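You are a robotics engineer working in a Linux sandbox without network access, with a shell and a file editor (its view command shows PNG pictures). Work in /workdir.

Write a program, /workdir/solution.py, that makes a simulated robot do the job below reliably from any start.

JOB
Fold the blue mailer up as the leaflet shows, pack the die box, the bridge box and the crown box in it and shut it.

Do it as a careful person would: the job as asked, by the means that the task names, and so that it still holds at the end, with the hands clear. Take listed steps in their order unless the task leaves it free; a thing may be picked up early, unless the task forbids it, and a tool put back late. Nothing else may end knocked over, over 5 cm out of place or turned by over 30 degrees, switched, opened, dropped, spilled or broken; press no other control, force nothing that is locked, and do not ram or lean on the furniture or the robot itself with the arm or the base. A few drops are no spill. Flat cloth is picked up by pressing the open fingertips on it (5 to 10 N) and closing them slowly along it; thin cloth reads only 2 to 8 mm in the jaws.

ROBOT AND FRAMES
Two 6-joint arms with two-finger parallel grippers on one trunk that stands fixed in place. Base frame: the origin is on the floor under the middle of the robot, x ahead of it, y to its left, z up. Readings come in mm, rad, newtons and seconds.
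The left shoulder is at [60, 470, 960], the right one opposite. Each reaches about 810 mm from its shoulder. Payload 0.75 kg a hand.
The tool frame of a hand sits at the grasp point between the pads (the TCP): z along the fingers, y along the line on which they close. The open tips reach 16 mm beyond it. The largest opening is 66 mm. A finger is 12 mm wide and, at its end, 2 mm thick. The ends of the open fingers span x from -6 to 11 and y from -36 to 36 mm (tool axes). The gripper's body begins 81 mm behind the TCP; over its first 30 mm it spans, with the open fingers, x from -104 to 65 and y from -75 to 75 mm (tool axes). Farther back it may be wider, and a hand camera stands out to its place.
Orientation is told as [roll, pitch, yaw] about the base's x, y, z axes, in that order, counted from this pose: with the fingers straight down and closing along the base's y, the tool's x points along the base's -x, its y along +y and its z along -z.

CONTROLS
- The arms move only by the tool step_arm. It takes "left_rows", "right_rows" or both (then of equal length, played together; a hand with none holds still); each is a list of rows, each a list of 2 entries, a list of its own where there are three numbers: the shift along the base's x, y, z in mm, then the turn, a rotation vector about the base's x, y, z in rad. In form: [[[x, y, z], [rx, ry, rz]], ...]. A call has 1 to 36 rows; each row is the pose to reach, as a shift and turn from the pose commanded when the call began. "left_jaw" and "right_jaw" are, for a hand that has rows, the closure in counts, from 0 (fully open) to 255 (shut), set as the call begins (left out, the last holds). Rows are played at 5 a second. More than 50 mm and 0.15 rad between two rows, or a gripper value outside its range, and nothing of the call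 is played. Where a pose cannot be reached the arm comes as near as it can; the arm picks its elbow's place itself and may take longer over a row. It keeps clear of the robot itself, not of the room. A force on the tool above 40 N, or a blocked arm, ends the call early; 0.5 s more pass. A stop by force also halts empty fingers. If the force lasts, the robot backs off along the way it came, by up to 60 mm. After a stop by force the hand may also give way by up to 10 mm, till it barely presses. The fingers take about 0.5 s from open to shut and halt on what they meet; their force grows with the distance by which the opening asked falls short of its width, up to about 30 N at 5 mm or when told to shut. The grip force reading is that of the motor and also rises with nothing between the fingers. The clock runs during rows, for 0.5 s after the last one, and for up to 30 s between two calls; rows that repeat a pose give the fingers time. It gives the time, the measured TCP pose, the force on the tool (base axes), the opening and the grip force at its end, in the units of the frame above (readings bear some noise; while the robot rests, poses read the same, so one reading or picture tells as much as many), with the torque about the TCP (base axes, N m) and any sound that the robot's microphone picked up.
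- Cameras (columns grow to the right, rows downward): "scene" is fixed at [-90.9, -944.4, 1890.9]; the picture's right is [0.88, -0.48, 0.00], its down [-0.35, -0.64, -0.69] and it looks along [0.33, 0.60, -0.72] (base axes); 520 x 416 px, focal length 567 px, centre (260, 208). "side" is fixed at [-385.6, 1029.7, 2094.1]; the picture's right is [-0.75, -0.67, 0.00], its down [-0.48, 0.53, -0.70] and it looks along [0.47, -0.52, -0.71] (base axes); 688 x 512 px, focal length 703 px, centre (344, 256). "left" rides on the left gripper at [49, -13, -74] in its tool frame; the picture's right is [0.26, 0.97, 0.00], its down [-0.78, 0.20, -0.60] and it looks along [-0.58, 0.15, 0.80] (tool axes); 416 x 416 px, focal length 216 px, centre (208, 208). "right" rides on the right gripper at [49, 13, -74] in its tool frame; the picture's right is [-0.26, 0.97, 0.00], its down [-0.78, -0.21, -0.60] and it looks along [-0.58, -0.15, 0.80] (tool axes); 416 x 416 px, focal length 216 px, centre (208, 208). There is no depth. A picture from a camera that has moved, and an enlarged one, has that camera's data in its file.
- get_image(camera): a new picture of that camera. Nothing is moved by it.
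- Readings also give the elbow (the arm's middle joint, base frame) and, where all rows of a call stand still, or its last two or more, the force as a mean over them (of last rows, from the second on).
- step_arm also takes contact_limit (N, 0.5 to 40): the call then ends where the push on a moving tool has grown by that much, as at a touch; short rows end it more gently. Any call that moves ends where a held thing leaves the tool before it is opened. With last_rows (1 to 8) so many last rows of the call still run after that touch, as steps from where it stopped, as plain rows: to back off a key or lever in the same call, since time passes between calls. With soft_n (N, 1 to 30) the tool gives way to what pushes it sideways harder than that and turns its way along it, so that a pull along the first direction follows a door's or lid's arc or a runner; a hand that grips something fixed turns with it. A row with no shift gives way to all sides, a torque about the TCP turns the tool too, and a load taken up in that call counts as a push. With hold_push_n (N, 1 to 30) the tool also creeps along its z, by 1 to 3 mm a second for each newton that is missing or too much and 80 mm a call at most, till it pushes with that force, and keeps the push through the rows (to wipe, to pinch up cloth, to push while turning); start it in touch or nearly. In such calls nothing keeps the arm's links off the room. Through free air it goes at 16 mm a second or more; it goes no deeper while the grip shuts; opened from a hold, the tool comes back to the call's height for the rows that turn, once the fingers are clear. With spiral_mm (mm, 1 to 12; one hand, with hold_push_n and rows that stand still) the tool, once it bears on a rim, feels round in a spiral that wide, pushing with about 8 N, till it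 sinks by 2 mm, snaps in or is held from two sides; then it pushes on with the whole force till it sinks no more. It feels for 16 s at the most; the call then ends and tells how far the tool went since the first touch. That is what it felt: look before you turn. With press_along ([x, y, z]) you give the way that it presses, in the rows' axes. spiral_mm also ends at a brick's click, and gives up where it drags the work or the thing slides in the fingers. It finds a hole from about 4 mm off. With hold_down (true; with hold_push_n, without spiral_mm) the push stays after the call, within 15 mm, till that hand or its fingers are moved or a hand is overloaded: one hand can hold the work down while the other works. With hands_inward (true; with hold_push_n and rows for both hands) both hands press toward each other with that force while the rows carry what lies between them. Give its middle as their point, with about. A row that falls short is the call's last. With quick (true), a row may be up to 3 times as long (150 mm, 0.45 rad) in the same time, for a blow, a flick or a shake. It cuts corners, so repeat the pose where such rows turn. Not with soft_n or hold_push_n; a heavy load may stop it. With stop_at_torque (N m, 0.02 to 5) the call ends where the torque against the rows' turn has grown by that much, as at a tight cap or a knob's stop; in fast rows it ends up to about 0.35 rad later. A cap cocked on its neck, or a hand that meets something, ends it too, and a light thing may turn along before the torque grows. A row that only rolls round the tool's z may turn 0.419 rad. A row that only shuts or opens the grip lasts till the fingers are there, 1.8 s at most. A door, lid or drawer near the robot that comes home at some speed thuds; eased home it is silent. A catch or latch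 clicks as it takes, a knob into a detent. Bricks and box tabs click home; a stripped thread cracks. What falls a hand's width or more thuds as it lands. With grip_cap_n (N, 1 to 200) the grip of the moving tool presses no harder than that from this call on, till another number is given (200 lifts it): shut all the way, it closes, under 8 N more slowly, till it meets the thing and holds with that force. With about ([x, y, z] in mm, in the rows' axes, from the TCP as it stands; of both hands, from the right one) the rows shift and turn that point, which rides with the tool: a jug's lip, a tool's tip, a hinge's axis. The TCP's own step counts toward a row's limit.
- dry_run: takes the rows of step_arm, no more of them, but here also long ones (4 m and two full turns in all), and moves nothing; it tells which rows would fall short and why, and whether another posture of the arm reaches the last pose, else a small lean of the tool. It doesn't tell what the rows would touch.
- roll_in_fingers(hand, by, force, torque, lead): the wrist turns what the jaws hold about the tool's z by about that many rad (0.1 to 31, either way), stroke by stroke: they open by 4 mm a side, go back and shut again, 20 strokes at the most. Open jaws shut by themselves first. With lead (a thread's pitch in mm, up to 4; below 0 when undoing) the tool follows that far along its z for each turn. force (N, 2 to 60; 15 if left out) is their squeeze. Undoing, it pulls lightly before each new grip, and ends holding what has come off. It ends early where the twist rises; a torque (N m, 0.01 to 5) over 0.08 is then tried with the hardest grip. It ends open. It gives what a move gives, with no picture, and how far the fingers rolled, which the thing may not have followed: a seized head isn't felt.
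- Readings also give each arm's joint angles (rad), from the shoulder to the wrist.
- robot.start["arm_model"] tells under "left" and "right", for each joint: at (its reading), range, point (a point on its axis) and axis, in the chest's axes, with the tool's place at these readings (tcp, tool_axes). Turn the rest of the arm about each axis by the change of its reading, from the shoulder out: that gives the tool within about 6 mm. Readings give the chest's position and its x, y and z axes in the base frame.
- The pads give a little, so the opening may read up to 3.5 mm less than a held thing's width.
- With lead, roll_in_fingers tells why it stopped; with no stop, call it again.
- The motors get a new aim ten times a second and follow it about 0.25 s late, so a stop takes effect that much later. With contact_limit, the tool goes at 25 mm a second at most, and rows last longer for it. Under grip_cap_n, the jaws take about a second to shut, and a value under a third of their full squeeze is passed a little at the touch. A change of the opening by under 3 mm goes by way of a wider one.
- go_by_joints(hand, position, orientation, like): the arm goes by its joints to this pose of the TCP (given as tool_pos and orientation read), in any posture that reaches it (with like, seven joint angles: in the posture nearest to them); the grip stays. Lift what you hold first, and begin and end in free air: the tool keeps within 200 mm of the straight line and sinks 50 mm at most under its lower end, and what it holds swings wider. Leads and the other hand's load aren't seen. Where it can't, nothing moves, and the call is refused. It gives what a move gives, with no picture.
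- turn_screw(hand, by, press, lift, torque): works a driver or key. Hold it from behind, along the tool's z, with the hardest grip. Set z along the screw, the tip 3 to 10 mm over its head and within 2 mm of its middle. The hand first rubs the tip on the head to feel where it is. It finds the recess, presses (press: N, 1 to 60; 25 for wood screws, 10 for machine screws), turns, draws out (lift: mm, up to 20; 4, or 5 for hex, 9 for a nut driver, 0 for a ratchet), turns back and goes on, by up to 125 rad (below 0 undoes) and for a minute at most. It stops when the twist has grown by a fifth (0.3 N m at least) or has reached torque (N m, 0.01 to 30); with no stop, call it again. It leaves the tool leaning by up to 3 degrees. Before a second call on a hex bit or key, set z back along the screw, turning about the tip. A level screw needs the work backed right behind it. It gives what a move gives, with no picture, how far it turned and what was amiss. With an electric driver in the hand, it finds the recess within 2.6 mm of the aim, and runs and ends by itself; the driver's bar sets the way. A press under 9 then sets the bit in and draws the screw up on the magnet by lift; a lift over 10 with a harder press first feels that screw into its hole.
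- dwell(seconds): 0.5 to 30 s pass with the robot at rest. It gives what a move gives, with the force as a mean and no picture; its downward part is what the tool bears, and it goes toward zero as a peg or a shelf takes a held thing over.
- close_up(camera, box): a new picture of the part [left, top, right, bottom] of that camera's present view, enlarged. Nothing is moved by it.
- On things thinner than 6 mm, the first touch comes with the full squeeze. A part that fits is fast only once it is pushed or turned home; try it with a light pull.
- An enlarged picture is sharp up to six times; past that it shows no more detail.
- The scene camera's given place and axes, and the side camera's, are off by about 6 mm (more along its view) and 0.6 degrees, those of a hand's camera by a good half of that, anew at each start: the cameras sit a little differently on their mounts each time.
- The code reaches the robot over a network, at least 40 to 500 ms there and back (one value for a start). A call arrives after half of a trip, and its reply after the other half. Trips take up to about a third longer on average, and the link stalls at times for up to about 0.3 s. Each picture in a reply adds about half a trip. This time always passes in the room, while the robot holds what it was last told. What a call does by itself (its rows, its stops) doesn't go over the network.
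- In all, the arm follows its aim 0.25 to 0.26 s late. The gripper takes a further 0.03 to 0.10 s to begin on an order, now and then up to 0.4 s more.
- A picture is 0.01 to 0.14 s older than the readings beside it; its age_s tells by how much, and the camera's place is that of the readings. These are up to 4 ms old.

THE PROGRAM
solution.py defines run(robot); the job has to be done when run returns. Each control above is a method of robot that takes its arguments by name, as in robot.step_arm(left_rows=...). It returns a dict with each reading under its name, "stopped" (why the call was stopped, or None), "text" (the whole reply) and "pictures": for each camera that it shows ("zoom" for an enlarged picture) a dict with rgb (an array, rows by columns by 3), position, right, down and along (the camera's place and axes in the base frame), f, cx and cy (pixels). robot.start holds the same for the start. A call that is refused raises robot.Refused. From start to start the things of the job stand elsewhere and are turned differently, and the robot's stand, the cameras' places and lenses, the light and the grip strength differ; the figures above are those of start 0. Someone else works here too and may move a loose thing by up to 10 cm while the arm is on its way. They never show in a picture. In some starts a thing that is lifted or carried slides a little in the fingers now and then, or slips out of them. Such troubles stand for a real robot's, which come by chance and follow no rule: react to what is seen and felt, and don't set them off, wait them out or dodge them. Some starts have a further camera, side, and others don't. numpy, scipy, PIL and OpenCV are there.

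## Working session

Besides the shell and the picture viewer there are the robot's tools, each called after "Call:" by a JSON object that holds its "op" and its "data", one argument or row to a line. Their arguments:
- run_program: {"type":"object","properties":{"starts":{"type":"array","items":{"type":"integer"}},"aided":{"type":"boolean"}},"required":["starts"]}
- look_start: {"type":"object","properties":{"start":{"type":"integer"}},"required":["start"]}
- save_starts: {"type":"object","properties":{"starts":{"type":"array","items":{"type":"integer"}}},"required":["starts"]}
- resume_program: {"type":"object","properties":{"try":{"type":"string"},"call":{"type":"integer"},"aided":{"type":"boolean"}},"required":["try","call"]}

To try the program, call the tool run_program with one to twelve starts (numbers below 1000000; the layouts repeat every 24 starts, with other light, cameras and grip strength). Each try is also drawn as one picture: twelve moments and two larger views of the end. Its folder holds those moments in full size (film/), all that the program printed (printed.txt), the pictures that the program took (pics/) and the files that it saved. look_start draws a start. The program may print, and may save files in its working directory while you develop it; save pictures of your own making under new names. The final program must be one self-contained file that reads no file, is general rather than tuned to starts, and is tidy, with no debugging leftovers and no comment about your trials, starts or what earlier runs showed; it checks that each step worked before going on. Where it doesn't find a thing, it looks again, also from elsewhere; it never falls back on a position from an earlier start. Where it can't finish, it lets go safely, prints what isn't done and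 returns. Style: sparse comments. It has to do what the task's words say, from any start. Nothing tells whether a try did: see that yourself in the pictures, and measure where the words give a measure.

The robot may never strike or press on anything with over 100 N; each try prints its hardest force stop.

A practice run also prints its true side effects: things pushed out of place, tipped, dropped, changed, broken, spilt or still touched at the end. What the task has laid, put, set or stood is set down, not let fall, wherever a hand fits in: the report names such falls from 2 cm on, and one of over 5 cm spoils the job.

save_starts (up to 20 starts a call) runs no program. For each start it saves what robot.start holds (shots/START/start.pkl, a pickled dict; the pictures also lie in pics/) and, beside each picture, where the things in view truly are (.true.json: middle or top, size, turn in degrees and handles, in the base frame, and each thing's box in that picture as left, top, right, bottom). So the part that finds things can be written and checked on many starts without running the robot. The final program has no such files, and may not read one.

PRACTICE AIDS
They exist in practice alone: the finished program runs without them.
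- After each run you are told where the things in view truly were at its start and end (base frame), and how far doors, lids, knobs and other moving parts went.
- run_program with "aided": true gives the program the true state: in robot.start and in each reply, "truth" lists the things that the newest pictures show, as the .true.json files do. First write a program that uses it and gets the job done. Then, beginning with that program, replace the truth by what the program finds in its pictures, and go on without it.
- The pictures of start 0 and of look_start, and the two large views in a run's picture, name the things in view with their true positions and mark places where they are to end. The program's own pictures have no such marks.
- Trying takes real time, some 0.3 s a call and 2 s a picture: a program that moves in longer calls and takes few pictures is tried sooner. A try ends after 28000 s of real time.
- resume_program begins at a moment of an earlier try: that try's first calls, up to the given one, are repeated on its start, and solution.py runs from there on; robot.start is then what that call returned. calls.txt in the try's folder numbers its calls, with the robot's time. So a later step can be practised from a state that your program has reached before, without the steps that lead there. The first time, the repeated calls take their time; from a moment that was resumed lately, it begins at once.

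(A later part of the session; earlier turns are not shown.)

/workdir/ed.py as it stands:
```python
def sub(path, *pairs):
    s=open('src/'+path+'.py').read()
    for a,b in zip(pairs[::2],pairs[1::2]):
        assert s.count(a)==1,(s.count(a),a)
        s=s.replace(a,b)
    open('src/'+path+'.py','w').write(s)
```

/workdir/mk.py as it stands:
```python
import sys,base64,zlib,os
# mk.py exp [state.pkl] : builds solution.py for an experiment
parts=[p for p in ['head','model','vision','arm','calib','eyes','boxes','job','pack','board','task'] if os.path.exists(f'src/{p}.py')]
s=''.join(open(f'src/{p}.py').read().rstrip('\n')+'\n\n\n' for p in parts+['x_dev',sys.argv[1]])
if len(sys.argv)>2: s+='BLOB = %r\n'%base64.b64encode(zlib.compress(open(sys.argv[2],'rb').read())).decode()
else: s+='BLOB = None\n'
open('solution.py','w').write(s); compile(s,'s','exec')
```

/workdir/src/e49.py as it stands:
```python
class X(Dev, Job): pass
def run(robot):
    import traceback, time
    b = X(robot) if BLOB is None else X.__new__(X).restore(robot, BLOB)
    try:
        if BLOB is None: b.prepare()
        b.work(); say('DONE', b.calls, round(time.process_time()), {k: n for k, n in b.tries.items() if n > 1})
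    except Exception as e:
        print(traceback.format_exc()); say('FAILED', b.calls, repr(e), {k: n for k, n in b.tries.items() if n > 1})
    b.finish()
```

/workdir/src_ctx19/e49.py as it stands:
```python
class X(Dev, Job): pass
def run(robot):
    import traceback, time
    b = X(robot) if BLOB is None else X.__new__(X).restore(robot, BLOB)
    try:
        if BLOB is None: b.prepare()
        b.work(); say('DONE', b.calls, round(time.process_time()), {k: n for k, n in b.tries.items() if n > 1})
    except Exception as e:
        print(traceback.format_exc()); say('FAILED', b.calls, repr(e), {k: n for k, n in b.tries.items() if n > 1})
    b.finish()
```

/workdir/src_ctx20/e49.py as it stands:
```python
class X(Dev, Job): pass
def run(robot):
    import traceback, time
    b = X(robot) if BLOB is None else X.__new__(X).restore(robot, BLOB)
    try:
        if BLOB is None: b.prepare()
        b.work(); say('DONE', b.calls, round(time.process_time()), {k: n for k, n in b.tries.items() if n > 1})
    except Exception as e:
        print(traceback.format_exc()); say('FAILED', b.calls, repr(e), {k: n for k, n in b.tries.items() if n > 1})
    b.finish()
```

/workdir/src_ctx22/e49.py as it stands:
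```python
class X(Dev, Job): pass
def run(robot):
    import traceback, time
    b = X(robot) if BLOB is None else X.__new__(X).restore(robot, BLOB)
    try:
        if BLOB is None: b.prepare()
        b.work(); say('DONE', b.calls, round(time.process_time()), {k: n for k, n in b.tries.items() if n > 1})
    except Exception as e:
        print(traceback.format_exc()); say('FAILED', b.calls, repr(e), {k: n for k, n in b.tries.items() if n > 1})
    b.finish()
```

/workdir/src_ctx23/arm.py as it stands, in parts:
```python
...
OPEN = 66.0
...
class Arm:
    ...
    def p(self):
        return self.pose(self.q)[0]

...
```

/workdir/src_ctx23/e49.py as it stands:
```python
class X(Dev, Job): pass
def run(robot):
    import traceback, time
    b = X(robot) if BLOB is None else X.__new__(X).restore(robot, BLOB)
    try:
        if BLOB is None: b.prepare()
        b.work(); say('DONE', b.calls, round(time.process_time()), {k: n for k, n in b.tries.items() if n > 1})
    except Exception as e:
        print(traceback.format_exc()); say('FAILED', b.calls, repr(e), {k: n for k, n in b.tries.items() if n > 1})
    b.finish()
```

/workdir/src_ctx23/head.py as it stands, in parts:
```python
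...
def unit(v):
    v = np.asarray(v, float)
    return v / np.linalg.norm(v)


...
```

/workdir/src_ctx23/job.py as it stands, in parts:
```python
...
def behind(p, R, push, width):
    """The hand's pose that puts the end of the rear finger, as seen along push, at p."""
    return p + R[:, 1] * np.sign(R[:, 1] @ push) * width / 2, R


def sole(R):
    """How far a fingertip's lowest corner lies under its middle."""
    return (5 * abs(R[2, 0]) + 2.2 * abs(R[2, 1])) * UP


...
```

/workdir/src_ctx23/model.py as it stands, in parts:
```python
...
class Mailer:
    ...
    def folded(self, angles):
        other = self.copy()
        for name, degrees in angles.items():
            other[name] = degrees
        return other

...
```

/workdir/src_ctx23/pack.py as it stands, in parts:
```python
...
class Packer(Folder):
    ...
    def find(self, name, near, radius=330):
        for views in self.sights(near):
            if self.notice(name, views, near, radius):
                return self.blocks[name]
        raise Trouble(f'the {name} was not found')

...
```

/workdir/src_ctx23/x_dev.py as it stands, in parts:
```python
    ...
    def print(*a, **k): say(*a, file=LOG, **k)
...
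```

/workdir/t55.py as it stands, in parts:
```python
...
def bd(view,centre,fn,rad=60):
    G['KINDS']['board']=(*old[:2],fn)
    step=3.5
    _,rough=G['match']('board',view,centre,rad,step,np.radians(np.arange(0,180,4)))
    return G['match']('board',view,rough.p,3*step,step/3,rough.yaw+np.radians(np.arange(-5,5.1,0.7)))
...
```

View /workdir/m.png

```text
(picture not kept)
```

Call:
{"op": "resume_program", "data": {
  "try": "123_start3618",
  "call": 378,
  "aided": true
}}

```text
start 3618: the program ran to its end; ended at 702 s after 8 calls; force stops 0; side effects: case mailer front is still touched; case mailer right inner is still touched; picture: runs/125_start3618/film.png
truly, at the start (base frame, mm): blue mailer middle [397.0, 198.0, 741.0], turned -68.0 degrees; die box middle [341.0, -181.0, 755.0], turned 91.0 degrees; blue mailer inside top [401.0, 199.0, 743.0], turned -68.0 degrees; bridge box middle [426.0, -188.0, 754.0], turned 84.0 degrees; crown box middle [506.0, -196.0, 754.0], turned 78.0 degrees; blue mailer front wall middle [315.0, 164.0, 741.0], turned to 0.0 degrees (shut 90.0, open 0.0); blue mailer back wall middle [480.0, 231.0, 741.0], turned to -0.0 degrees (shut 90.0, open 0.0); blue mailer right outer wall middle [443.0, 86.0, 741.0], turned to -0.0 degrees (shut 90.0, open 0.0); blue mailer right front ear middle [358.0, 63.0, 741.0], turned to -0.0 degrees (shut 90.0, open 0.0); blue mailer left outer wall middle [351.0, 310.0, 741.0], turned to -0.0 degrees (shut 90.0, open 0.0); blue mailer left front ear middle [275.0, 266.0, 741.0], turned to -0.0 degrees (shut 90.0, open 0.0); blue mailer right wall top middle [457.0, 52.0, 741.0], turned to 0.0 degrees (shut 90.0, open 0.0); blue mailer right back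 ear middle [520.0, 129.0, 741.0], turned to 0.0 degrees (shut 90.0, open 0.0); blue mailer left back ear middle [437.0, 333.0, 741.0], turned to 0.0 degrees (shut 90.0, open 0.0); blue mailer left wall top middle [338.0, 343.0, 741.0], turned to 0.0 degrees (shut 90.0, open 0.0); blue mailer right inner wall middle [470.0, 20.0, 741.0], turned to 0.0 degrees (shut 90.0, open 0.0)
truly, at the end (base frame, mm): blue mailer middle [392.0, 121.0, 741.0], turned -83.0 degrees; die box middle [341.0, -181.0, 755.0], turned 91.0 degrees; blue mailer inside top [396.0, 122.0, 743.0], turned -83.0 degrees; bridge box middle [426.0, -188.0, 754.0], turned 84.0 degrees; crown box middle [506.0, -196.0, 754.0], turned 78.0 degrees; blue mailer left front ear middle [347.0, 201.0, 775.0], turned to 89.4 degrees (shut 90.0, open 0.0); blue mailer right inner wall middle [409.0, -18.0, 807.0], turned to 19.2 degrees (shut 90.0, open 0.0); blue mailer left wall top middle [382.0, 206.0, 807.0], turned to 87.1 degrees (shut 90.0, open 0.0); blue mailer front wall middle [333.0, 114.0, 773.0], turned to 83.9 degrees (shut 90.0, open 0.0); blue mailer left inner wall middle [382.0, 202.0, 775.0], turned to 92.3 degrees (shut 90.0, open 0.0); blue mailer left outer wall middle [381.0, 209.0, 774.0], turned to 89.5 degrees (shut 90.0, open 0.0); blue mailer right wall top middle [410.0, -25.0, 773.0], turned to 59.1 degrees (shut 90.0, open 0.0); blue mailer right lid wing middle [474.0, 29.0, 861.0], turned to 0.3 degrees (shut 90.0, open 0.0); blue mailer right front ear middle [367.0, 24.0, 775.0], turned to 70.3 degrees (shut 90.0, open 0.0); blue mailer right outer wall middle [406.0, 4.0, 755.0], turned to 25.0 degrees (shut 90.0, open 0.0); blue mailer right back ear middle [437.0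, 40.0, 775.0], turned to 88.7 degrees (shut 90.0, open 0.0)
truly, parts that move: blue mailer front wall turns from 90 (shut) to 0 (open) degrees: 0 at the start, 0 to 86 on the way, 83.9 at the end; blue mailer back wall turns from 90 (shut) to 0 (open) degrees: -0 at the start, -0 to -0 on the way, -0 at the end; blue mailer right outer wall turns from 90 (shut) to 0 (open) degrees: -0 at the start, -0 to 25 on the way, 25 at the end; blue mailer right front ear turns from 90 (shut) to 0 (open) degrees: -0 at the start, -0 to 70.3 on the way, 70.3 at the end; blue mailer left outer wall turns from 90 (shut) to 0 (open) degrees: -0 at the start, -0 to 89.5 on the way, 89.5 at the end; blue mailer left front ear turns from 90 (shut) to 0 (open) degrees: -0 at the start, -0 to 89.5 on the way, 89.4 at the end; blue mailer right wall top turns from 90 (shut) to 0 (open) degrees: 0 at the start, 0 to 59.1 on the way, 59.1 at the end; blue mailer right back ear turns from 90 (shut) to 0 (open) degrees: 0 at the start, 0 to 88.7 on the way, 88.7 at the end
start [388.2, -58.9, 777.5] 65.8 [317.3, 181.5, 804.5] None [('', [387.0, 118.0, 751.0], 6), ('right outer wall', [398.0, -2.0, 763.0], 0.1), ('right wall top', [402.0, -37.0, 767.0], 0.2), ('right inner wall', [405.0, -72.0, 771.0], 0.4)]
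under [391.7, -39.0, 810.2] 66.0 [320.6, 177.5, 802.4] None [('', [390.0, 122.0, 741.0], 0), ('right outer wall', [404.0, 3.0, 749.0], 12.9), ('right wall top', [408.0, -31.0, 758.0], 16.0), ('right inner wall', [411.0, -57.0, 781.0], 14.3)]
57 [386.8, -1.2, 850.4] 19.8 [320.3, 175.6, 801.9] None [('', [392.0, 121.0, 741.0], 0), ('right outer wall', [406.0, 4.0, 755.0], 25.0), ('right wall top', [410.0, -25.0, 773.0], 59.1), ('right inner wall', [409.0, -18.0, 807.0], 19.2)]
```

```bash
cd /workdir; cp solution.py probe.py; cp final_run122.py solution.py
```

```text
(no output)
```

```bash
cd /workdir; python - <<'EOF'
from ed import sub
sub('job', """        states = [tipped] * 2 + [m.folded({outer: a, top: b, inner: c}) for a, b, c in way]

        def plan(R):
            along, poses""", """        states = [tipped] * 2 + [m.folded({outer: a, top: b, inner: c}) for a, b, c in way]
        # The side curls as it rises, so the finger reaches farther under it each time that it has got away.
        deeper = np.interp(range(len(states)), (0, 2, 8, 10), (0, 1, 1, 0)) * min(9 * self.strokes ** 0.7, 22)

        def plan(R):
            along, poses""",
"""                poses.append(behind(p + sole(R) - 12 * (k == 0) * inward, R, inward, OPEN if k < 4 else 20))
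""", """                p += deeper[k] * unit(crease - edge) - 12 * (k == 0) * inward
                poses.append(behind(p + sole(R), R, inward, OPEN if k < 4 else 20))
""",
"""        return {outer: 44, top: 46, inner: 25}
""", """        self.strokes += 1
        return {outer: 44, top: 46, inner: 25}
""")
sub('task', "(14 if slides or action in (self.release, self.push_board) else 8)", "(20 if slides or action in (self.release, self.push_board) else 12)")
EOF
grep -n "presses" src/job.py | head -4
cat > t58.py <<'EOF'
from t55 import *
r='runs/123_start3615'
P=sorted(glob.glob(r+'/pics/*.png'),key=lambda p:int(os.path.basename(p).split('_')[0]))
P=[p for p in P if 'left' not in p][-84:]
def o(f):
    s,b=bd(V(f[:-4]),np.array([340,-130,740.]),slate5,110); return f"{os.path.basename(f)[:5]} {s:.2f} {b.p[0]:.0f},{b.p[1]:.0f},{np.degrees(b.yaw):.0f}" if s>0.47 else ''
with Pool(os.cpu_count()) as p: print('; '.join(filter(None,p.map(o,P))))
EOF
python t58.py
```

```text
38:        self.guesses, self.presses, self.headroom = [], 0, {1: 0, -1: 0}
457:        """The front finger leads the tuck flap in behind the front wall; then the rear one presses the lid down."""
547:        """Sets the angle of the pinched back wall, and presses the mailer down by it."""
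661:        self.presses = 0
628_z 0.49 368,-166,90; 629_z 0.49 372,-176,93; 637_z 0.49 433,-66,107; 638_z 0.53 372,-176,93; 648_z 0.49 372,-176,93; 656_z 0.51 287,-62,3; 657_z 0.51 372,-176,93; 667_z 0.49 372,-174,94; 683_z 0.56 435,-97,18; 684_z 0.53 372,-176,93; 716_z 0.54 372,-176,93; 724_z 0.48 362,-158,98; 725_z 0.55 372,-176,93; 741_z 0.95 363,-176,93; 743_z 0.51 358,-159,96; 744_z 0.60 362,-174,94; 764_z 0.96 347,-173,93; 767_z 0.64 347,-171,94; 786_z 0.96 350,-183,88; 789_z 0.51 350,-181,89; 804_z 0.95 342,-181,89; 807_z 0.52 343,-179,91; 824_z 0.94 338,-180,89; 827_z 0.55 339,-178,90; 847_z 0.97 290,-166,92; 849_r 0.59 289,-170,83; 851_r 0.50 286,-159,88; 853_r 0.51 280,-185,85; 857_r 0.56 303,-172,84; 860_r 0.97 283,-167,85; 862_r 0.89 285,-152,84; 864_r 0.58 292,-182,85; 868_r 0.75 293,-165,85; 870_z 0.47 328,-157,96; 871_z 0.61 294,-162,92; 889_z 0.48 295,-41,113; 890_z 0.93 285,-51,109; 892_r 0.57 281,-56,102; 894_r 0.47 285,-44,104; 896_r 0.52 279,-68,100; 900_r 0.75 294,-56,101; 902_r 0.94 282,-51,101; 904_r 0.71 284,-37,100; 906_r 0.69 281,-65,100; 910_r 0.85 292,-52,101; 912_z 0.61 306,-40,108; 913_z 0.94 284,-49,109; 934_z 0.97 320,-161,90; 936_z 0.51 325,-157,91; 937_z 0.75 320,-156,90; 948_z 0.52 326,-154,93; 965_z 0.96 332,-89,90; 968_z 0.96 332,-86,90; 983_z 0.96 331,-66,95; 987_z 0.96 331,-66,95; 1006_ 0.96 347,-143,90; 1008_ 0.55 346,-132,96; 1009_ 0.82 346,-138,90
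```

```bash
cd /workdir; cmp solution.py final_run122.py && echo "solution = tested build"; diff -r src_ctx23 src; grep -n "strokes" src/*.py
```

```text
solution = tested build
diff -r src_ctx23/job.py src/job.py
563a564,565
>         # The side curls as it rises, so the finger reaches farther under it each time that it has got away.
>         deeper = np.interp(range(len(states)), (0, 2, 8, 10), (0, 1, 1, 0)) * min(9 * self.strokes ** 0.7, 22)
570c572,573
<                 poses.append(behind(p + sole(R) - 12 * (k == 0) * inward, R, inward, OPEN if k < 4 else 20))
---
>                 p += deeper[k] * unit(crease - edge) - 12 * (k == 0) * inward
>                 poses.append(behind(p + sole(R), R, inward, OPEN if k < 4 else 20))
585a589
>         self.strokes += 1
diff -r src_ctx23/task.py src/task.py
207c207
<         if self.tries[name] > (14 if slides or action in (self.release, self.push_board) else 8):
---
>         if self.tries[name] > (20 if slides or action in (self.release, self.push_board) else 12):
src/job.py:565:        deeper = np.interp(range(len(states)), (0, 2, 8, 10), (0, 1, 1, 0)) * min(9 * self.strokes ** 0.7, 22)
src/job.py:589:        self.strokes += 1
```

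```bash
cd /workdir && cmp solution.py final_run122.py && echo same; diff -r src src_ctx23; grep -n "follow_board" -A40 src/board.py | sed -n 1,110p
```

```text
same
diff -r src/job.py src_ctx23/job.py
564,565d563
<         # The side curls as it rises, so the finger reaches farther under it each time that it has got away.
<         deeper = np.interp(range(len(states)), (0, 2, 8, 10), (0, 1, 1, 0)) * min(9 * self.strokes ** 0.7, 22)
572,573c570
<                 p += deeper[k] * unit(crease - edge) - 12 * (k == 0) * inward
<                 poses.append(behind(p + sole(R), R, inward, OPEN if k < 4 else 20))
---
>                 poses.append(behind(p + sole(R) - 12 * (k == 0) * inward, R, inward, OPEN if k < 4 else 20))
589d585
<         self.strokes += 1
diff -r src/task.py src_ctx23/task.py
207c207
<         if self.tries[name] > (20 if slides or action in (self.release, self.push_board) else 12):
---
>         if self.tries[name] > (14 if slides or action in (self.release, self.push_board) else 8):
149:        self.follow_board(35 + abs(WAY[push]) / 2)
150-        return {}
151-
152-    def riders(self):
153-        return [box for name, box in self.blocks.items() if name in BOXES and self.blocks['board'].gap(box.p[None]) < 0]
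154-
155-    def note_board(self, pivot, shift, spin):
156-        for block in self.riders() + [self.blocks['board']]:
157-            self.blocks[block.name] = Block(block.name, pivot + shift + turn(spin * UP) @ (block.p - pivot), block.yaw + spin)
158-
159-    def find_board(self):
160-        """The boxes hide the board's ends, so while they stand in an even row, that row tells where it lies."""
161-        places = np.array([self.blocks[name].p for name in BOXES])
162-        middle = self.floor('board', np.average(places, 0, (10, 9, 9)))  # a little toward the die box, the longest
163-        inner, one, other = sorted(flat(places - places.mean(0)), key=abs)
164-        if abs(inner) < 10 and abs(one - other) < 200:
165-            self.blocks['board'] = Block('board', middle, np.angle(one - other) + np.pi / 2)
166-            self.spotted(self.blocks['board'])
167-        else:
168-            self.find('board', middle, 50)
169-
170:    def follow_board(self, radius):
171-        """Finds the board by the boxes on it, or else by its outline."""
172-        riders, seen = self.riders(), {}
173-        if len(riders) < 2:
174-            return self.find('board', self.blocks['board'].p, radius)
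175-        for k, views in enumerate(self.sights(self.blocks['board'].p)):
176-            seen.update({box: found for box in riders if (found := spot(box.name, views, box.p, radius))})
177-            if k and len(seen) > 1:
178-                old, new = (flat(np.array([box.p for box in boxes])) for boxes in (seen, seen.values()))
179-                spin = np.angle(((new - new.mean()) * (old - old.mean()).conj()).sum())
180-                self.note_board(level(old.mean()), level(new.mean() - old.mean()), spin)
181-                self.spotted(self.blocks['board'])
182-                return self.blocks['board']
183-        raise Trouble('the boxes on the board were not found')
184-
185-    def displaced(self, z, yaw):
186-        """By how much the board is farther from where it was found than it should end."""
187-        return np.maximum(0, abs(z - flat(self.home.p)) - 18) + np.maximum(0, np.degrees(abs(yaw - self.home.yaw)) - 10)
188-
189-    def stranded(self, z, yaw):
190-        """How far the board would have to be pushed back by edges that no hand gets to."""
191-        off, total = (flat(self.home.p) - z) * np.exp(-1j * yaw), 0
192-        for way, depth in (off.real, 46), (1j * off.imag, 124):
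193-            normal = np.exp(1j * (yaw + np.angle(way)))
194-            total = total + np.maximum(0, abs(way) - 20) * ~self.can_touch(z - depth * normal, 694)
195-        return total
196-
197-    def hard_to_take(self, name):
198-        """Whether this box stands on the board where the right hand has hardly a good grasp of it."""
199-        if (box := self.blocks.get(name)) not in self.riders():
200-            return False
201-        try:
202-            grasp, seat = self.handling(self.right, box)
203-        except NoWay:
204-            return True
205-        straight = sum(spin % 90 == 0 for _, (spin, *_) in self.grasps(self.right, box))
206-        return straight < 3 or self.seat_pose(box, grasp, *seat)[2] > 28
207-
208-    def remote(self, z, yaw, lean):
209-        """How far the boxes on the board are beyond the reach of the right wrist, which may stand beside them by lean."""
210-        board, total = self.blocks['board'], 0
```

```bash
cd /workdir && sed -n 30,45p src/job.py; sed -n 545,600p src/job.py; grep -n "def find(" -A28 src/*.py; grep -n "^def spot(" -A30 src/*.py; sed -n 195,235p src/task.py
```

```text
HOLDING = 14
ANY_SIDE = (0, 10, -10, 20, -20, 30, -30, 38, -38)


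class Reacher(Watcher):
    def __init__(self, robot):
        super().__init__(robot)
        self.blocks, self.holder, self.touched, self.done, self.fast = {}, None, [], set(), {}
        self.guesses, self.presses, self.headroom = [], 0, {1: 0, -1: 0}

    def other(self, arm):
        return self.right if arm is self.left else self.left

    def hindrance(self, arm, poses, width, touch=(), alone=False, margin=4, mailer=None):
        """What is in the way of these poses, if anything. The fingers may touch the panels named."""
        if arm.room(poses) < 0:

    def lean_back(self, arm, degrees):
        """Sets the angle of the pinched back wall, and presses the mailer down by it."""
        poses = []
        for m in self.between({}, {'back': degrees}, 2)[1:]:
            axes, origin = (part[INDEX['back']] for part in m.frames())
            poses.append((origin + axes @ self.grasp[0] - UP, axes @ self.grasp[1], -6 * axes[:, 0]))
        self.move({arm: poses}, speed=50)
        return {'back': degrees}

    def overturn(self, arm, s):
        """While the other hand tips the mailer, one finger gets under a side; it pushes that up and over the ears."""
        m, other, inward = self.mailer, self.other(arm), -s * self.mailer.R[:, 1]
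        inner, top, outer = ('inner', s), ('top', s), ('outer', s)
        tip, foot = turn(np.radians(7) * s * m.R[:, 0]), m.at(0, -s * HALF_V, 0)
        tipped = m.copy()
        tipped.p, tipped.R = foot + tip @ (m.p - foot), tip @ m.R
        way = [(a, 0, 0) for a in (24, 40, 57, 74, 90)] + [(90, b, 0) for b in (22, 45, 68, 88)] + [(90, 88, c) for c in (20, 40, 58)]
        states = [tipped] * 2 + [m.folded({outer: a, top: b, inner: c}) for a, b, c in way]
        # The side curls as it rises, so the finger reaches farther under it each time that it has got away.
        deeper = np.interp(range(len(states)), (0, 2, 8, 10), (0, 1, 1, 0)) * min(9 * self.strokes ** 0.7, 22)

        def plan(R):
            along, poses = unit(R[:, 2] - m.R[:, 0] * (R[:, 2] @ m.R[:, 0])), []
            for k, state in enumerate(states):
                edge, crease = (state.on(inner, -8, v * s, -CARD / 2) for v in (223.2, 160.25))
                p = edge + (30 if k < 4 else 22) * min(along, unit(crease - edge), key=lambda way: way @ inward)
                p += deeper[k] * unit(crease - edge) - 12 * (k == 0) * inward
                poses.append(behind(p + sole(R), R, inward, OPEN if k < 4 else 20))
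            return poses, states

        options = leaning(arm, inward, (28, 24, 20, 16), [s * -k for k in (12, 18, 6, 25, 0)])
        poses = plan(self.arrange(arm, options, plan, 20, side_parts(s)))[0]
        (p, R), down = other.aim, other.force
        self.travel(arm, poses[0][0] - 45 * poses[0][1][:, 2], poses[0][1], OPEN)
        self.move({other: [(p, R), (foot + tip @ (p - foot) + 2 * UP, tip @ R)]}, speed=40)
        self.glimpse('tipped', arm, outer, top, inner)
        self.move({arm: poses[:2]}, speed=60)
        self.move({arm: poses[2:4], other: [(p, R), (p, R, -12 * UP)]}, speed=50)
        self.glimpse('under', arm, outer, top, inner)
        for part in poses[4:7], poses[7:9], poses[9:11], poses[11:12], poses[12:13], poses[13:]:
            self.move({arm: part}, speed=50, jaws={arm: 20})
            self.glimpse('over', arm, outer, top, inner)
        self.move({arm: poses[-2:3:-1] + [(poses[4][0] - 40 * inward + 20 * UP, poses[4][1])], other: [(p, R, down)]}, speed=80)
        self.strokes += 1
        return {outer: 44, top: 46, inner: 25}

    def shove(self, arm, s, way, reach, width, ending):
        """Plans to push a side inward with the leading fingertip, this far from the inner wall's crease.

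        way: angles of the side's three creases; ending: further places of that fingertip, from the wall's foot,
        each with the hand's lean and opening."""
        m, inward = self.mailer, -s * self.mailer.R[:, 1]
        inner, top, outer = ('inner', s), ('top', s), ('outer', s)
        states = [m.folded({outer: a, top: b, inner: c}) for a, b, c in way[:1] + way]

src/pack.py:44:    def find(self, name, near, radius=330):
src/pack.py-45-        for views in self.sights(near):
src/pack.py-46-            if self.notice(name, views, near, radius):
src/pack.py-47-                return self.blocks[name]
src/pack.py-48-        raise Trouble(f'the {name} was not found')
src/pack.py-49-
src/pack.py-50-    def grasp_pose(self, box, spin, lean, tilt=0):
src/pack.py-51-        """Fingers on both sides of the box's first dimension; they lean along its sides, and tilt across them."""
src/pack.py-52-        heading = np.degrees(box.yaw) + 90 + spin
src/pack.py-53-        R = turn(np.radians(tilt) * np.array([cos(heading), sin(heading), 0])) @ pointing(heading, 90 - lean)
src/pack.py-54-        return box.p + (4 + abs(sin(tilt)) * 22) * UP + sole(R), R
src/pack.py-55-
src/pack.py-56-    def seat_pose(self, box, grasp, lean, tilt):
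src/pack.py-57-        """The hand's pose that sets the box down in its place, and by how many degrees the box then slants.
src/pack.py-58-
src/pack.py-59-        The hand leans away from the lid, and tilts away from the nearer side."""
src/pack.py-60-        m, (u, v) = self.mailer, SEATS[box.name]
src/pack.py-61-        R = turn(np.radians(tilt) * np.sign(v) * m.R[:, 0]) @ pointing(np.degrees(m.yaw) + 180, 90 + lean)
src/pack.py-62-        p0, R0 = self.grasp_pose(box, *grasp[:2])
src/pack.py-63-        axes = R @ R0.T @ box.R
src/pack.py-64-        foot = m.at(u, v, CARD / 2) + np.abs(axes[2, :2]) @ box.size[:2] / 2 * UP
src/pack.py-65-        return foot + R @ R0.T @ (p0 - box.p), R, np.degrees(np.arccos(min(1, axes[2, 2])))
src/pack.py-66-
src/pack.py-67-    def grasps(self, arm, box):
src/pack.py-68-        """The grasps within reach, each with its rank. A box that is taken a little askew turns in the jaws."""
src/pack.py-69-        spins = (0, 90, 180, 270) if box.size[0] == box.size[1] else (0, 180)
src/pack.py-70-        for spin, skew, lean in itertools.product(spins, (0, 12, -12), range(-36, 41, 4)):
src/pack.py-71-            for tilt in (0, 4, -4, 8, -8):
src/pack.py-72-                p, R = self.grasp_pose(box, spin + skew, lean, tilt)
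src/boxes.py:63:def spot(name, views, centre, radius):
src/boxes.py-64-    """Searches the views for a block that stands level with centre."""
src/boxes.py-65-    step, found = 3.5 if name == 'board' else 1.7, [(0, None)]
src/boxes.py-66-    for view in views:
src/boxes.py-67-        _, rough = match(name, view, centre, radius, step, np.radians(np.arange(0, 180, 4 if name == 'board' else 7.5)))
src/boxes.py-68-        found.append(match(name, view, rough.p, 3 * step, step / 3, rough.yaw + np.radians(np.arange(-5, 5.1, 0.7))))
src/boxes.py-69-    score, block = max(found, key=lambda entry: entry[0])
src/boxes.py-70-    return block if score > (0.6 if name == 'board' else 0.72) else None
src/boxes.py-71-
src/boxes.py-72-
src/boxes.py-73-def table_edges(views, blank):
src/boxes.py-74-    """The bounds of the bare table: x toward the robot, x behind the blank, y to the right."""
src/boxes.py-75-    centre, half, step = np.array([450, 50, TABLE]), 110, 4
src/boxes.py-76-    x, y = centre[:2, None] + np.arange(-half, half + 1) * step
src/boxes.py-77-    beside = cdist(np.stack(np.broadcast_arrays(x[:, None], y), -1).reshape(-1, 2), blank.cloud()[::3, :2]).min(1)
src/boxes.py-78-    beside = beside.reshape(len(x), len(y))
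src/boxes.py-79-    votes = 0
src/boxes.py-80-    for view in views:
src/boxes.py-81-        colours, hidden = from_above(view, centre, half, step)
src/boxes.py-82-        looks = np.stack([colours[..., 0] - colours[..., 2], colours[..., 1]], -1)
src/boxes.py-83-        sample = ~hidden & (beside > 15) & (beside < 60) & (x[:, None] > blank.p[0])
src/boxes.py-84-        if sample.sum() > 150:
src/boxes.py-85-            warmth, light = (looks - np.median(looks[sample], 0)).transpose(2, 0, 1)
src/boxes.py-86-            votes = votes + np.where((np.abs(warmth) < 0.09) & (light > -0.35), 1, -1) * (~hidden & (beside > 12))
src/boxes.py-87-    along = votes[:, np.abs(y - 150) < 270].sum(1)
src/boxes.py-88-    near = x[np.cumsum(along[x < blank.p[0]]).argmin()]
src/boxes.py-89-    far = x[np.cumsum(votes[:, np.abs(y - 170) < 90].sum(1) * (x > blank.p[0])).argmax()]
src/boxes.py-90-    right = y[np.cumsum(votes[(x > near + 10) & (x < near + 420)].sum(0)[y < 0]).argmin()]
src/boxes.py-91-    return near - 8, max(far, blank.cloud()[:, 0].max()), right

    def next_step(self):
        for stage in self.clearing, self.creasing, self.left_side, self.right_side, self.packing, self.shutting, self.tidying:
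            if step := stage():
                if self.cramped:
                    return f'make room to {step[0]}', self.bring if self.holder else self.shift, self.holder or self.left, *self.place
                return step

    def advance(self, name, action, arm, *arguments):
        """Does a step and looks at what came of it."""
        self.tries[name] += 1
        slides = action in (self.shift, self.bring)
        if self.tries[name] > (20 if slides or action in (self.release, self.push_board) else 12):
            raise Trouble(f'could not {name}')
        print(name)
        self.touched, self.cramped = [], False
        before, holder = self.mailer.copy(), self.holder
        hold = holder and (*holder.aim, holder.force)
        try:
            moved, shift = action(arm, *arguments), 6
            spread = 0.1 if self.guesses and action != self.shut else 0.22
        except Trouble as trouble:
            print(f'could not {name}: {trouble}')
            self.cramped = isinstance(trouble, NoWay) and not slides and self.mailer[HANDLE] > 50
            self.tries[self.station] += isinstance(trouble, NoWay) and (slides or not self.astray(7, 3))
            for hand in self.arms:
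                with contextlib.suppress(Trouble):
                    if hand is not self.holder or hand.width < 0.7:
                        self.get_clear(hand)
                    elif hand is holder and isinstance(trouble, Stopped):
                        self.move({hand: [hold]}, speed=40)
            bent = [crease for crease in NAMES if abs(self.mailer[crease] - before[crease]) > 8]
            self.guesses = [{}, {crease: before[crease] for crease in bent}] if bent else []
            moved, shift, spread = {crease: self.mailer[crease] for crease in {*self.touched, *bent}}, 12, 0.4
        if moved is not None:
            self.look(self.other(self.holder) if self.holder else arm, moved, shift, spread)

    def prepare(self):
        self.find_blank()
        self.calibrate()
        self.park(*self.arms)
```

```bash
cd /workdir && grep -n "overturn" src/*.py; head -12 src/board.py; grep -n "def right_side" -A25 src/task.py
```

```text
src/e43.py:11:    b.look(R, b.overturn(R, -1))
src/job.py:555:    def overturn(self, arm, s):
src/job_ctx14.py:435:    def overturn(self, arm, s):
src/task.py:152:                return 'fold the right side', self.overturn, arm, -1
# ---------------------------------------------------------------- the board
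# Places on the table are complex numbers here.
def flat(p):
    return p[..., 0] + 1j * p[..., 1]


def level(z):
    return np.array([z.real, z.imag, 0])


def _pushes(spread=95.0):
    """How the board goes before a fingertip that sticks to its edge, in its own axes and for ever longer ways.
139:    def right_side(self):
140-        m, arm = self.mailer, self.right
141-        if self.fastened('right side', -1):
142-            return self.fast.update(front=84, back=84)
143-        if 'right side folded' in self.done:
144-            self.station = 'right lock'
145-        if step := self.held_by(self.left):
146-            return step
147-        if not self.locked(-1):
148-            for ear in ('back_ear', 'front_ear'):
149-                if m[ear, -1] < 75:
150-                    return f"fold the right {ear.replace('_', ' ')}", self.push_round, arm, (ear, -1)
151-            if m['top', -1] < 24 or m['outer', -1] + m['top', -1] < 56:
152-                return 'fold the right side', self.overturn, arm, -1
153-            self.done.add('right side folded')
154-            self.station = 'right lock'
155-            if self.astray(9, 5) and self.tries['draw the mailer to the right hand'] < 2:
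156-                return 'draw the mailer to the right hand', self.bring, self.left, *self.place
157-        return self.closing(arm, -1)
158-
159-    def packing(self):
160-        self.station, gap = 'packing', clearance(self.mailer)
161-
162-        def fault(z, yaw):
163-            return 2 * self.remote(z, yaw, 70) + np.maximum(0, 85 - gap(rim(z, yaw)).min(-1)) + 0.05 * self.displaced(z, yaw)
164-
```

```bash
cd /workdir && cat > /tmp/e.py <<'EOF'
from ed import sub
sub('job', "self.guesses, self.presses, self.headroom = [], 0, {1: 0, -1: 0}", "self.guesses, self.presses, self.strokes, self.headroom = [], 0, 0, {1: 0, -1: 0}")
sub('board', """            return self.find('board', self.blocks['board'].p, radius)
        for k, views""", """            with contextlib.suppress(Trouble):
                return self.find('board', self.blocks['board'].p, radius)
            return self.find('board', self.blocks['board'].p, radius + 100)
        for k, views""")
EOF
PYTHONPATH=. python /tmp/e.py; grep -n "^class .*Trouble\|^class Stopped\|^class NoWay" -A2 src/*.py | grep -v ctx; grep -n "def sights" -A22 src/pack.py; python final.py final_run126.py; diff final_run122.py final_run126.py; python -m pyflakes final_run126.py
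```

```text
src/head.py:16:class Trouble(Exception):
src/head.py-17-    """A step that could not be done."""
src/head.py-18-
--
src/head.py:20:class NoWay(Trouble):
src/head.py-21-    """A step for which no clear poses were found."""
src/head.py-22-
--
src/head.py:24:class Stopped(Trouble):
src/head.py-25-    """A move that the robot ended early."""
src/head.py-26-
33:    def sights(self, centre):
34-        """Pictures of a part of the table: from the fixed cameras, then from the right hand, from place after place."""
35-        yield [self.fixed_view(name, centre, 260) for name in self.trusted]
36-        arm = self.right
37-        for turned, (x, y) in itertools.product((0, 45), ((0, 0), (100, 0), (-100, 0), (0, 110), (0, -110))):
38-            target = centre + [x, y, 0]
39-            pose = self.viewpoint(arm, pointing(bearing(target - arm.shoulder) + turned, 80), target, 300, PAST_FINGERS)
40-            if not self.hindrance(arm, [pose], OPEN, margin=20):
41-                self.travel(arm, *pose, OPEN)
42-                yield [self.hand_view(arm)]
43-
44-    def find(self, name, near, radius=330):
45-        for views in self.sights(near):
46-            if self.notice(name, views, near, radius):
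47-                return self.blocks[name]
48-        raise Trouble(f'the {name} was not found')
49-
50-    def grasp_pose(self, box, spin, lean, tilt=0):
51-        """Fingers on both sides of the box's first dimension; they lean along its sides, and tilt across them."""
52-        heading = np.degrees(box.yaw) + 90 + spin
53-        R = turn(np.radians(tilt) * np.array([cos(heading), sin(heading), 0])) @ pointing(heading, 90 - lean)
54-        return box.p + (4 + abs(sin(tilt)) * 22) * UP + sole(R), R
55-
undefined self.* {'UPPER', 'HIGH', 'BEND', 'LOW', 'FORE', 'FLANGE', 'HAND', 'STIFFNESS'}
2445 lines, longest 134
1067c1067
<         self.guesses, self.presses, self.headroom = [], 0, {1: 0, -1: 0}
---
>         self.guesses, self.presses, self.strokes, self.headroom = [], 0, 0, {1: 0, -1: 0}
1575a1576,1577
>         # The side curls as it rises, so the finger reaches farther under it each time that it has got away.
>         deeper = np.interp(range(len(states)), (0, 2, 8, 10), (0, 1, 1, 0)) * min(9 * self.strokes ** 0.7, 22)
1582c1584,1585
<                 poses.append(behind(p + sole(R) - 12 * (k == 0) * inward, R, inward, OPEN if k < 4 else 20))
---
>                 p += deeper[k] * unit(crease - edge) - 12 * (k == 0) * inward
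>                 poses.append(behind(p + sole(R), R, inward, OPEN if k < 4 else 20))
1594a1598
>         self.strokes += 1
2129c2133,2135
<             return self.find('board', self.blocks['board'].p, radius)
---
>             with contextlib.suppress(Trouble):
>                 return self.find('board', self.blocks['board'].p, radius)
>             return self.find('board', self.blocks['board'].p, radius + 100)
2377c2383
<         if self.tries[name] > (14 if slides or action in (self.release, self.push_board) else 8):
---
>         if self.tries[name] > (20 if slides or action in (self.release, self.push_board) else 12):
python3.13: No module named pyflakes
```

```bash
cd /workdir && python mk.py e49 >/dev/null && (timeout 100 python mockall.py 0 2>&1 | tail -8); cp final_run126.py solution.py; python -c "import solution; print('ok')"
```

```text
  File "solution.py", line 2433, in advance
    moved, shift = action(arm, *arguments), 6
                   ~~~~~~^^^^^^^^^^^^^^^^^
  File "solution.py", line 1597, in overturn
    deeper = np.interp(range(len(states)), (0, 2, 8, 10), (0, 1, 1, 0)) * min(9 * self.strokes ** 0.7, 22)
                                                                                  ^^^^^^^^^^^^
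AttributeError: 'X' object has no attribute 'strokes'
0 AttributeError("'X' object has no attribute 'strokes'") 518 {'push the board aside': 2, 'press the left side home': 3} {'fold the right back ear': ['hands 20 apart']}
ok
```

```bash
cd /workdir && grep -n "presses\|class X\|__init__\|__new__" src/e49.py mockall.py mock*.py | head -20; grep -n "strokes" solution.py; grep -n "^class \|def __init__" solution.py; tail -22 solution.py
```

```text
src/e49.py:1:class X(Dev, Job): pass
src/e49.py:4:    b = X(robot) if BLOB is None else X.__new__(X).restore(robot, BLOB)
mockall.py:7:    robot.__init__(); b=G['X'].__new__(G['X']).restore(robot,BLOB); l=L_[s]; b.peek=lambda *a,**k:0
mock.py:25:    def __init__(s): s.start=pickle.load(open('shots/22/start.pkl','rb')); s.t=0; s.b=None; s.cmd={}; s.w={'left':66,'right':66}; s.said=set(); s.forced={}
mockall.py:7:    robot.__init__(); b=G['X'].__new__(G['X']).restore(robot,BLOB); l=L_[s]; b.peek=lambda *a,**k:0
1067:        self.guesses, self.presses, self.strokes, self.headroom = [], 0, 0, {1: 0, -1: 0}
1577:        deeper = np.interp(range(len(states)), (0, 2, 8, 10), (0, 1, 1, 0)) * min(9 * self.strokes ** 0.7, 22)
1598:        self.strokes += 1
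16:class Trouble(Exception):
20:class NoWay(Trouble):
24:class Stopped(Trouble):
152:class Mailer:
155:    def __init__(self, x, y, yaw):
210:class View:
213:    def __init__(self, picture):
512:class Arm:
523:    def __init__(self, name, start):
635:class Body:
638:    def __init__(self, robot):
827:class Watcher(Body):
830:    def __init__(self, robot):
948:class Block:
951:    def __init__(self, name, p, yaw):
1063:class Reacher(Watcher):
1064:    def __init__(self, robot):
1276:class Folder(Reacher):
1802:class Packer(Folder):
2013:class Mover(Packer):
2014:    def __init__(self, robot):
2183:class Job(Mover):
2184:    def __init__(self, robot):
        for arm in self.arms:
            with contextlib.suppress(Trouble):
                self.get_clear(arm)
            with contextlib.suppress(Trouble):
                self.travel(arm, *self.parking(arm), OPEN)
        parts = {'left side': 'locking the left side', 'right side': 'locking the right side',
                 **{name: f'packing the {name}' for name in BOXES}, 'lid': 'shutting the lid'}
        if 'board moved' in self.done:
            parts['board'] = 'putting the board back'
        left = [words for part, words in parts.items() if part not in self.done]
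        print('not done: ' + ', '.join(left) if left else 'the mailer is folded, packed and shut')


def run(robot):
    job = Job(robot)
    try:
        job.prepare()
        job.work()
    except Trouble as trouble:
        print(f'giving up: {trouble}')
    finally:
        job.finish()
```

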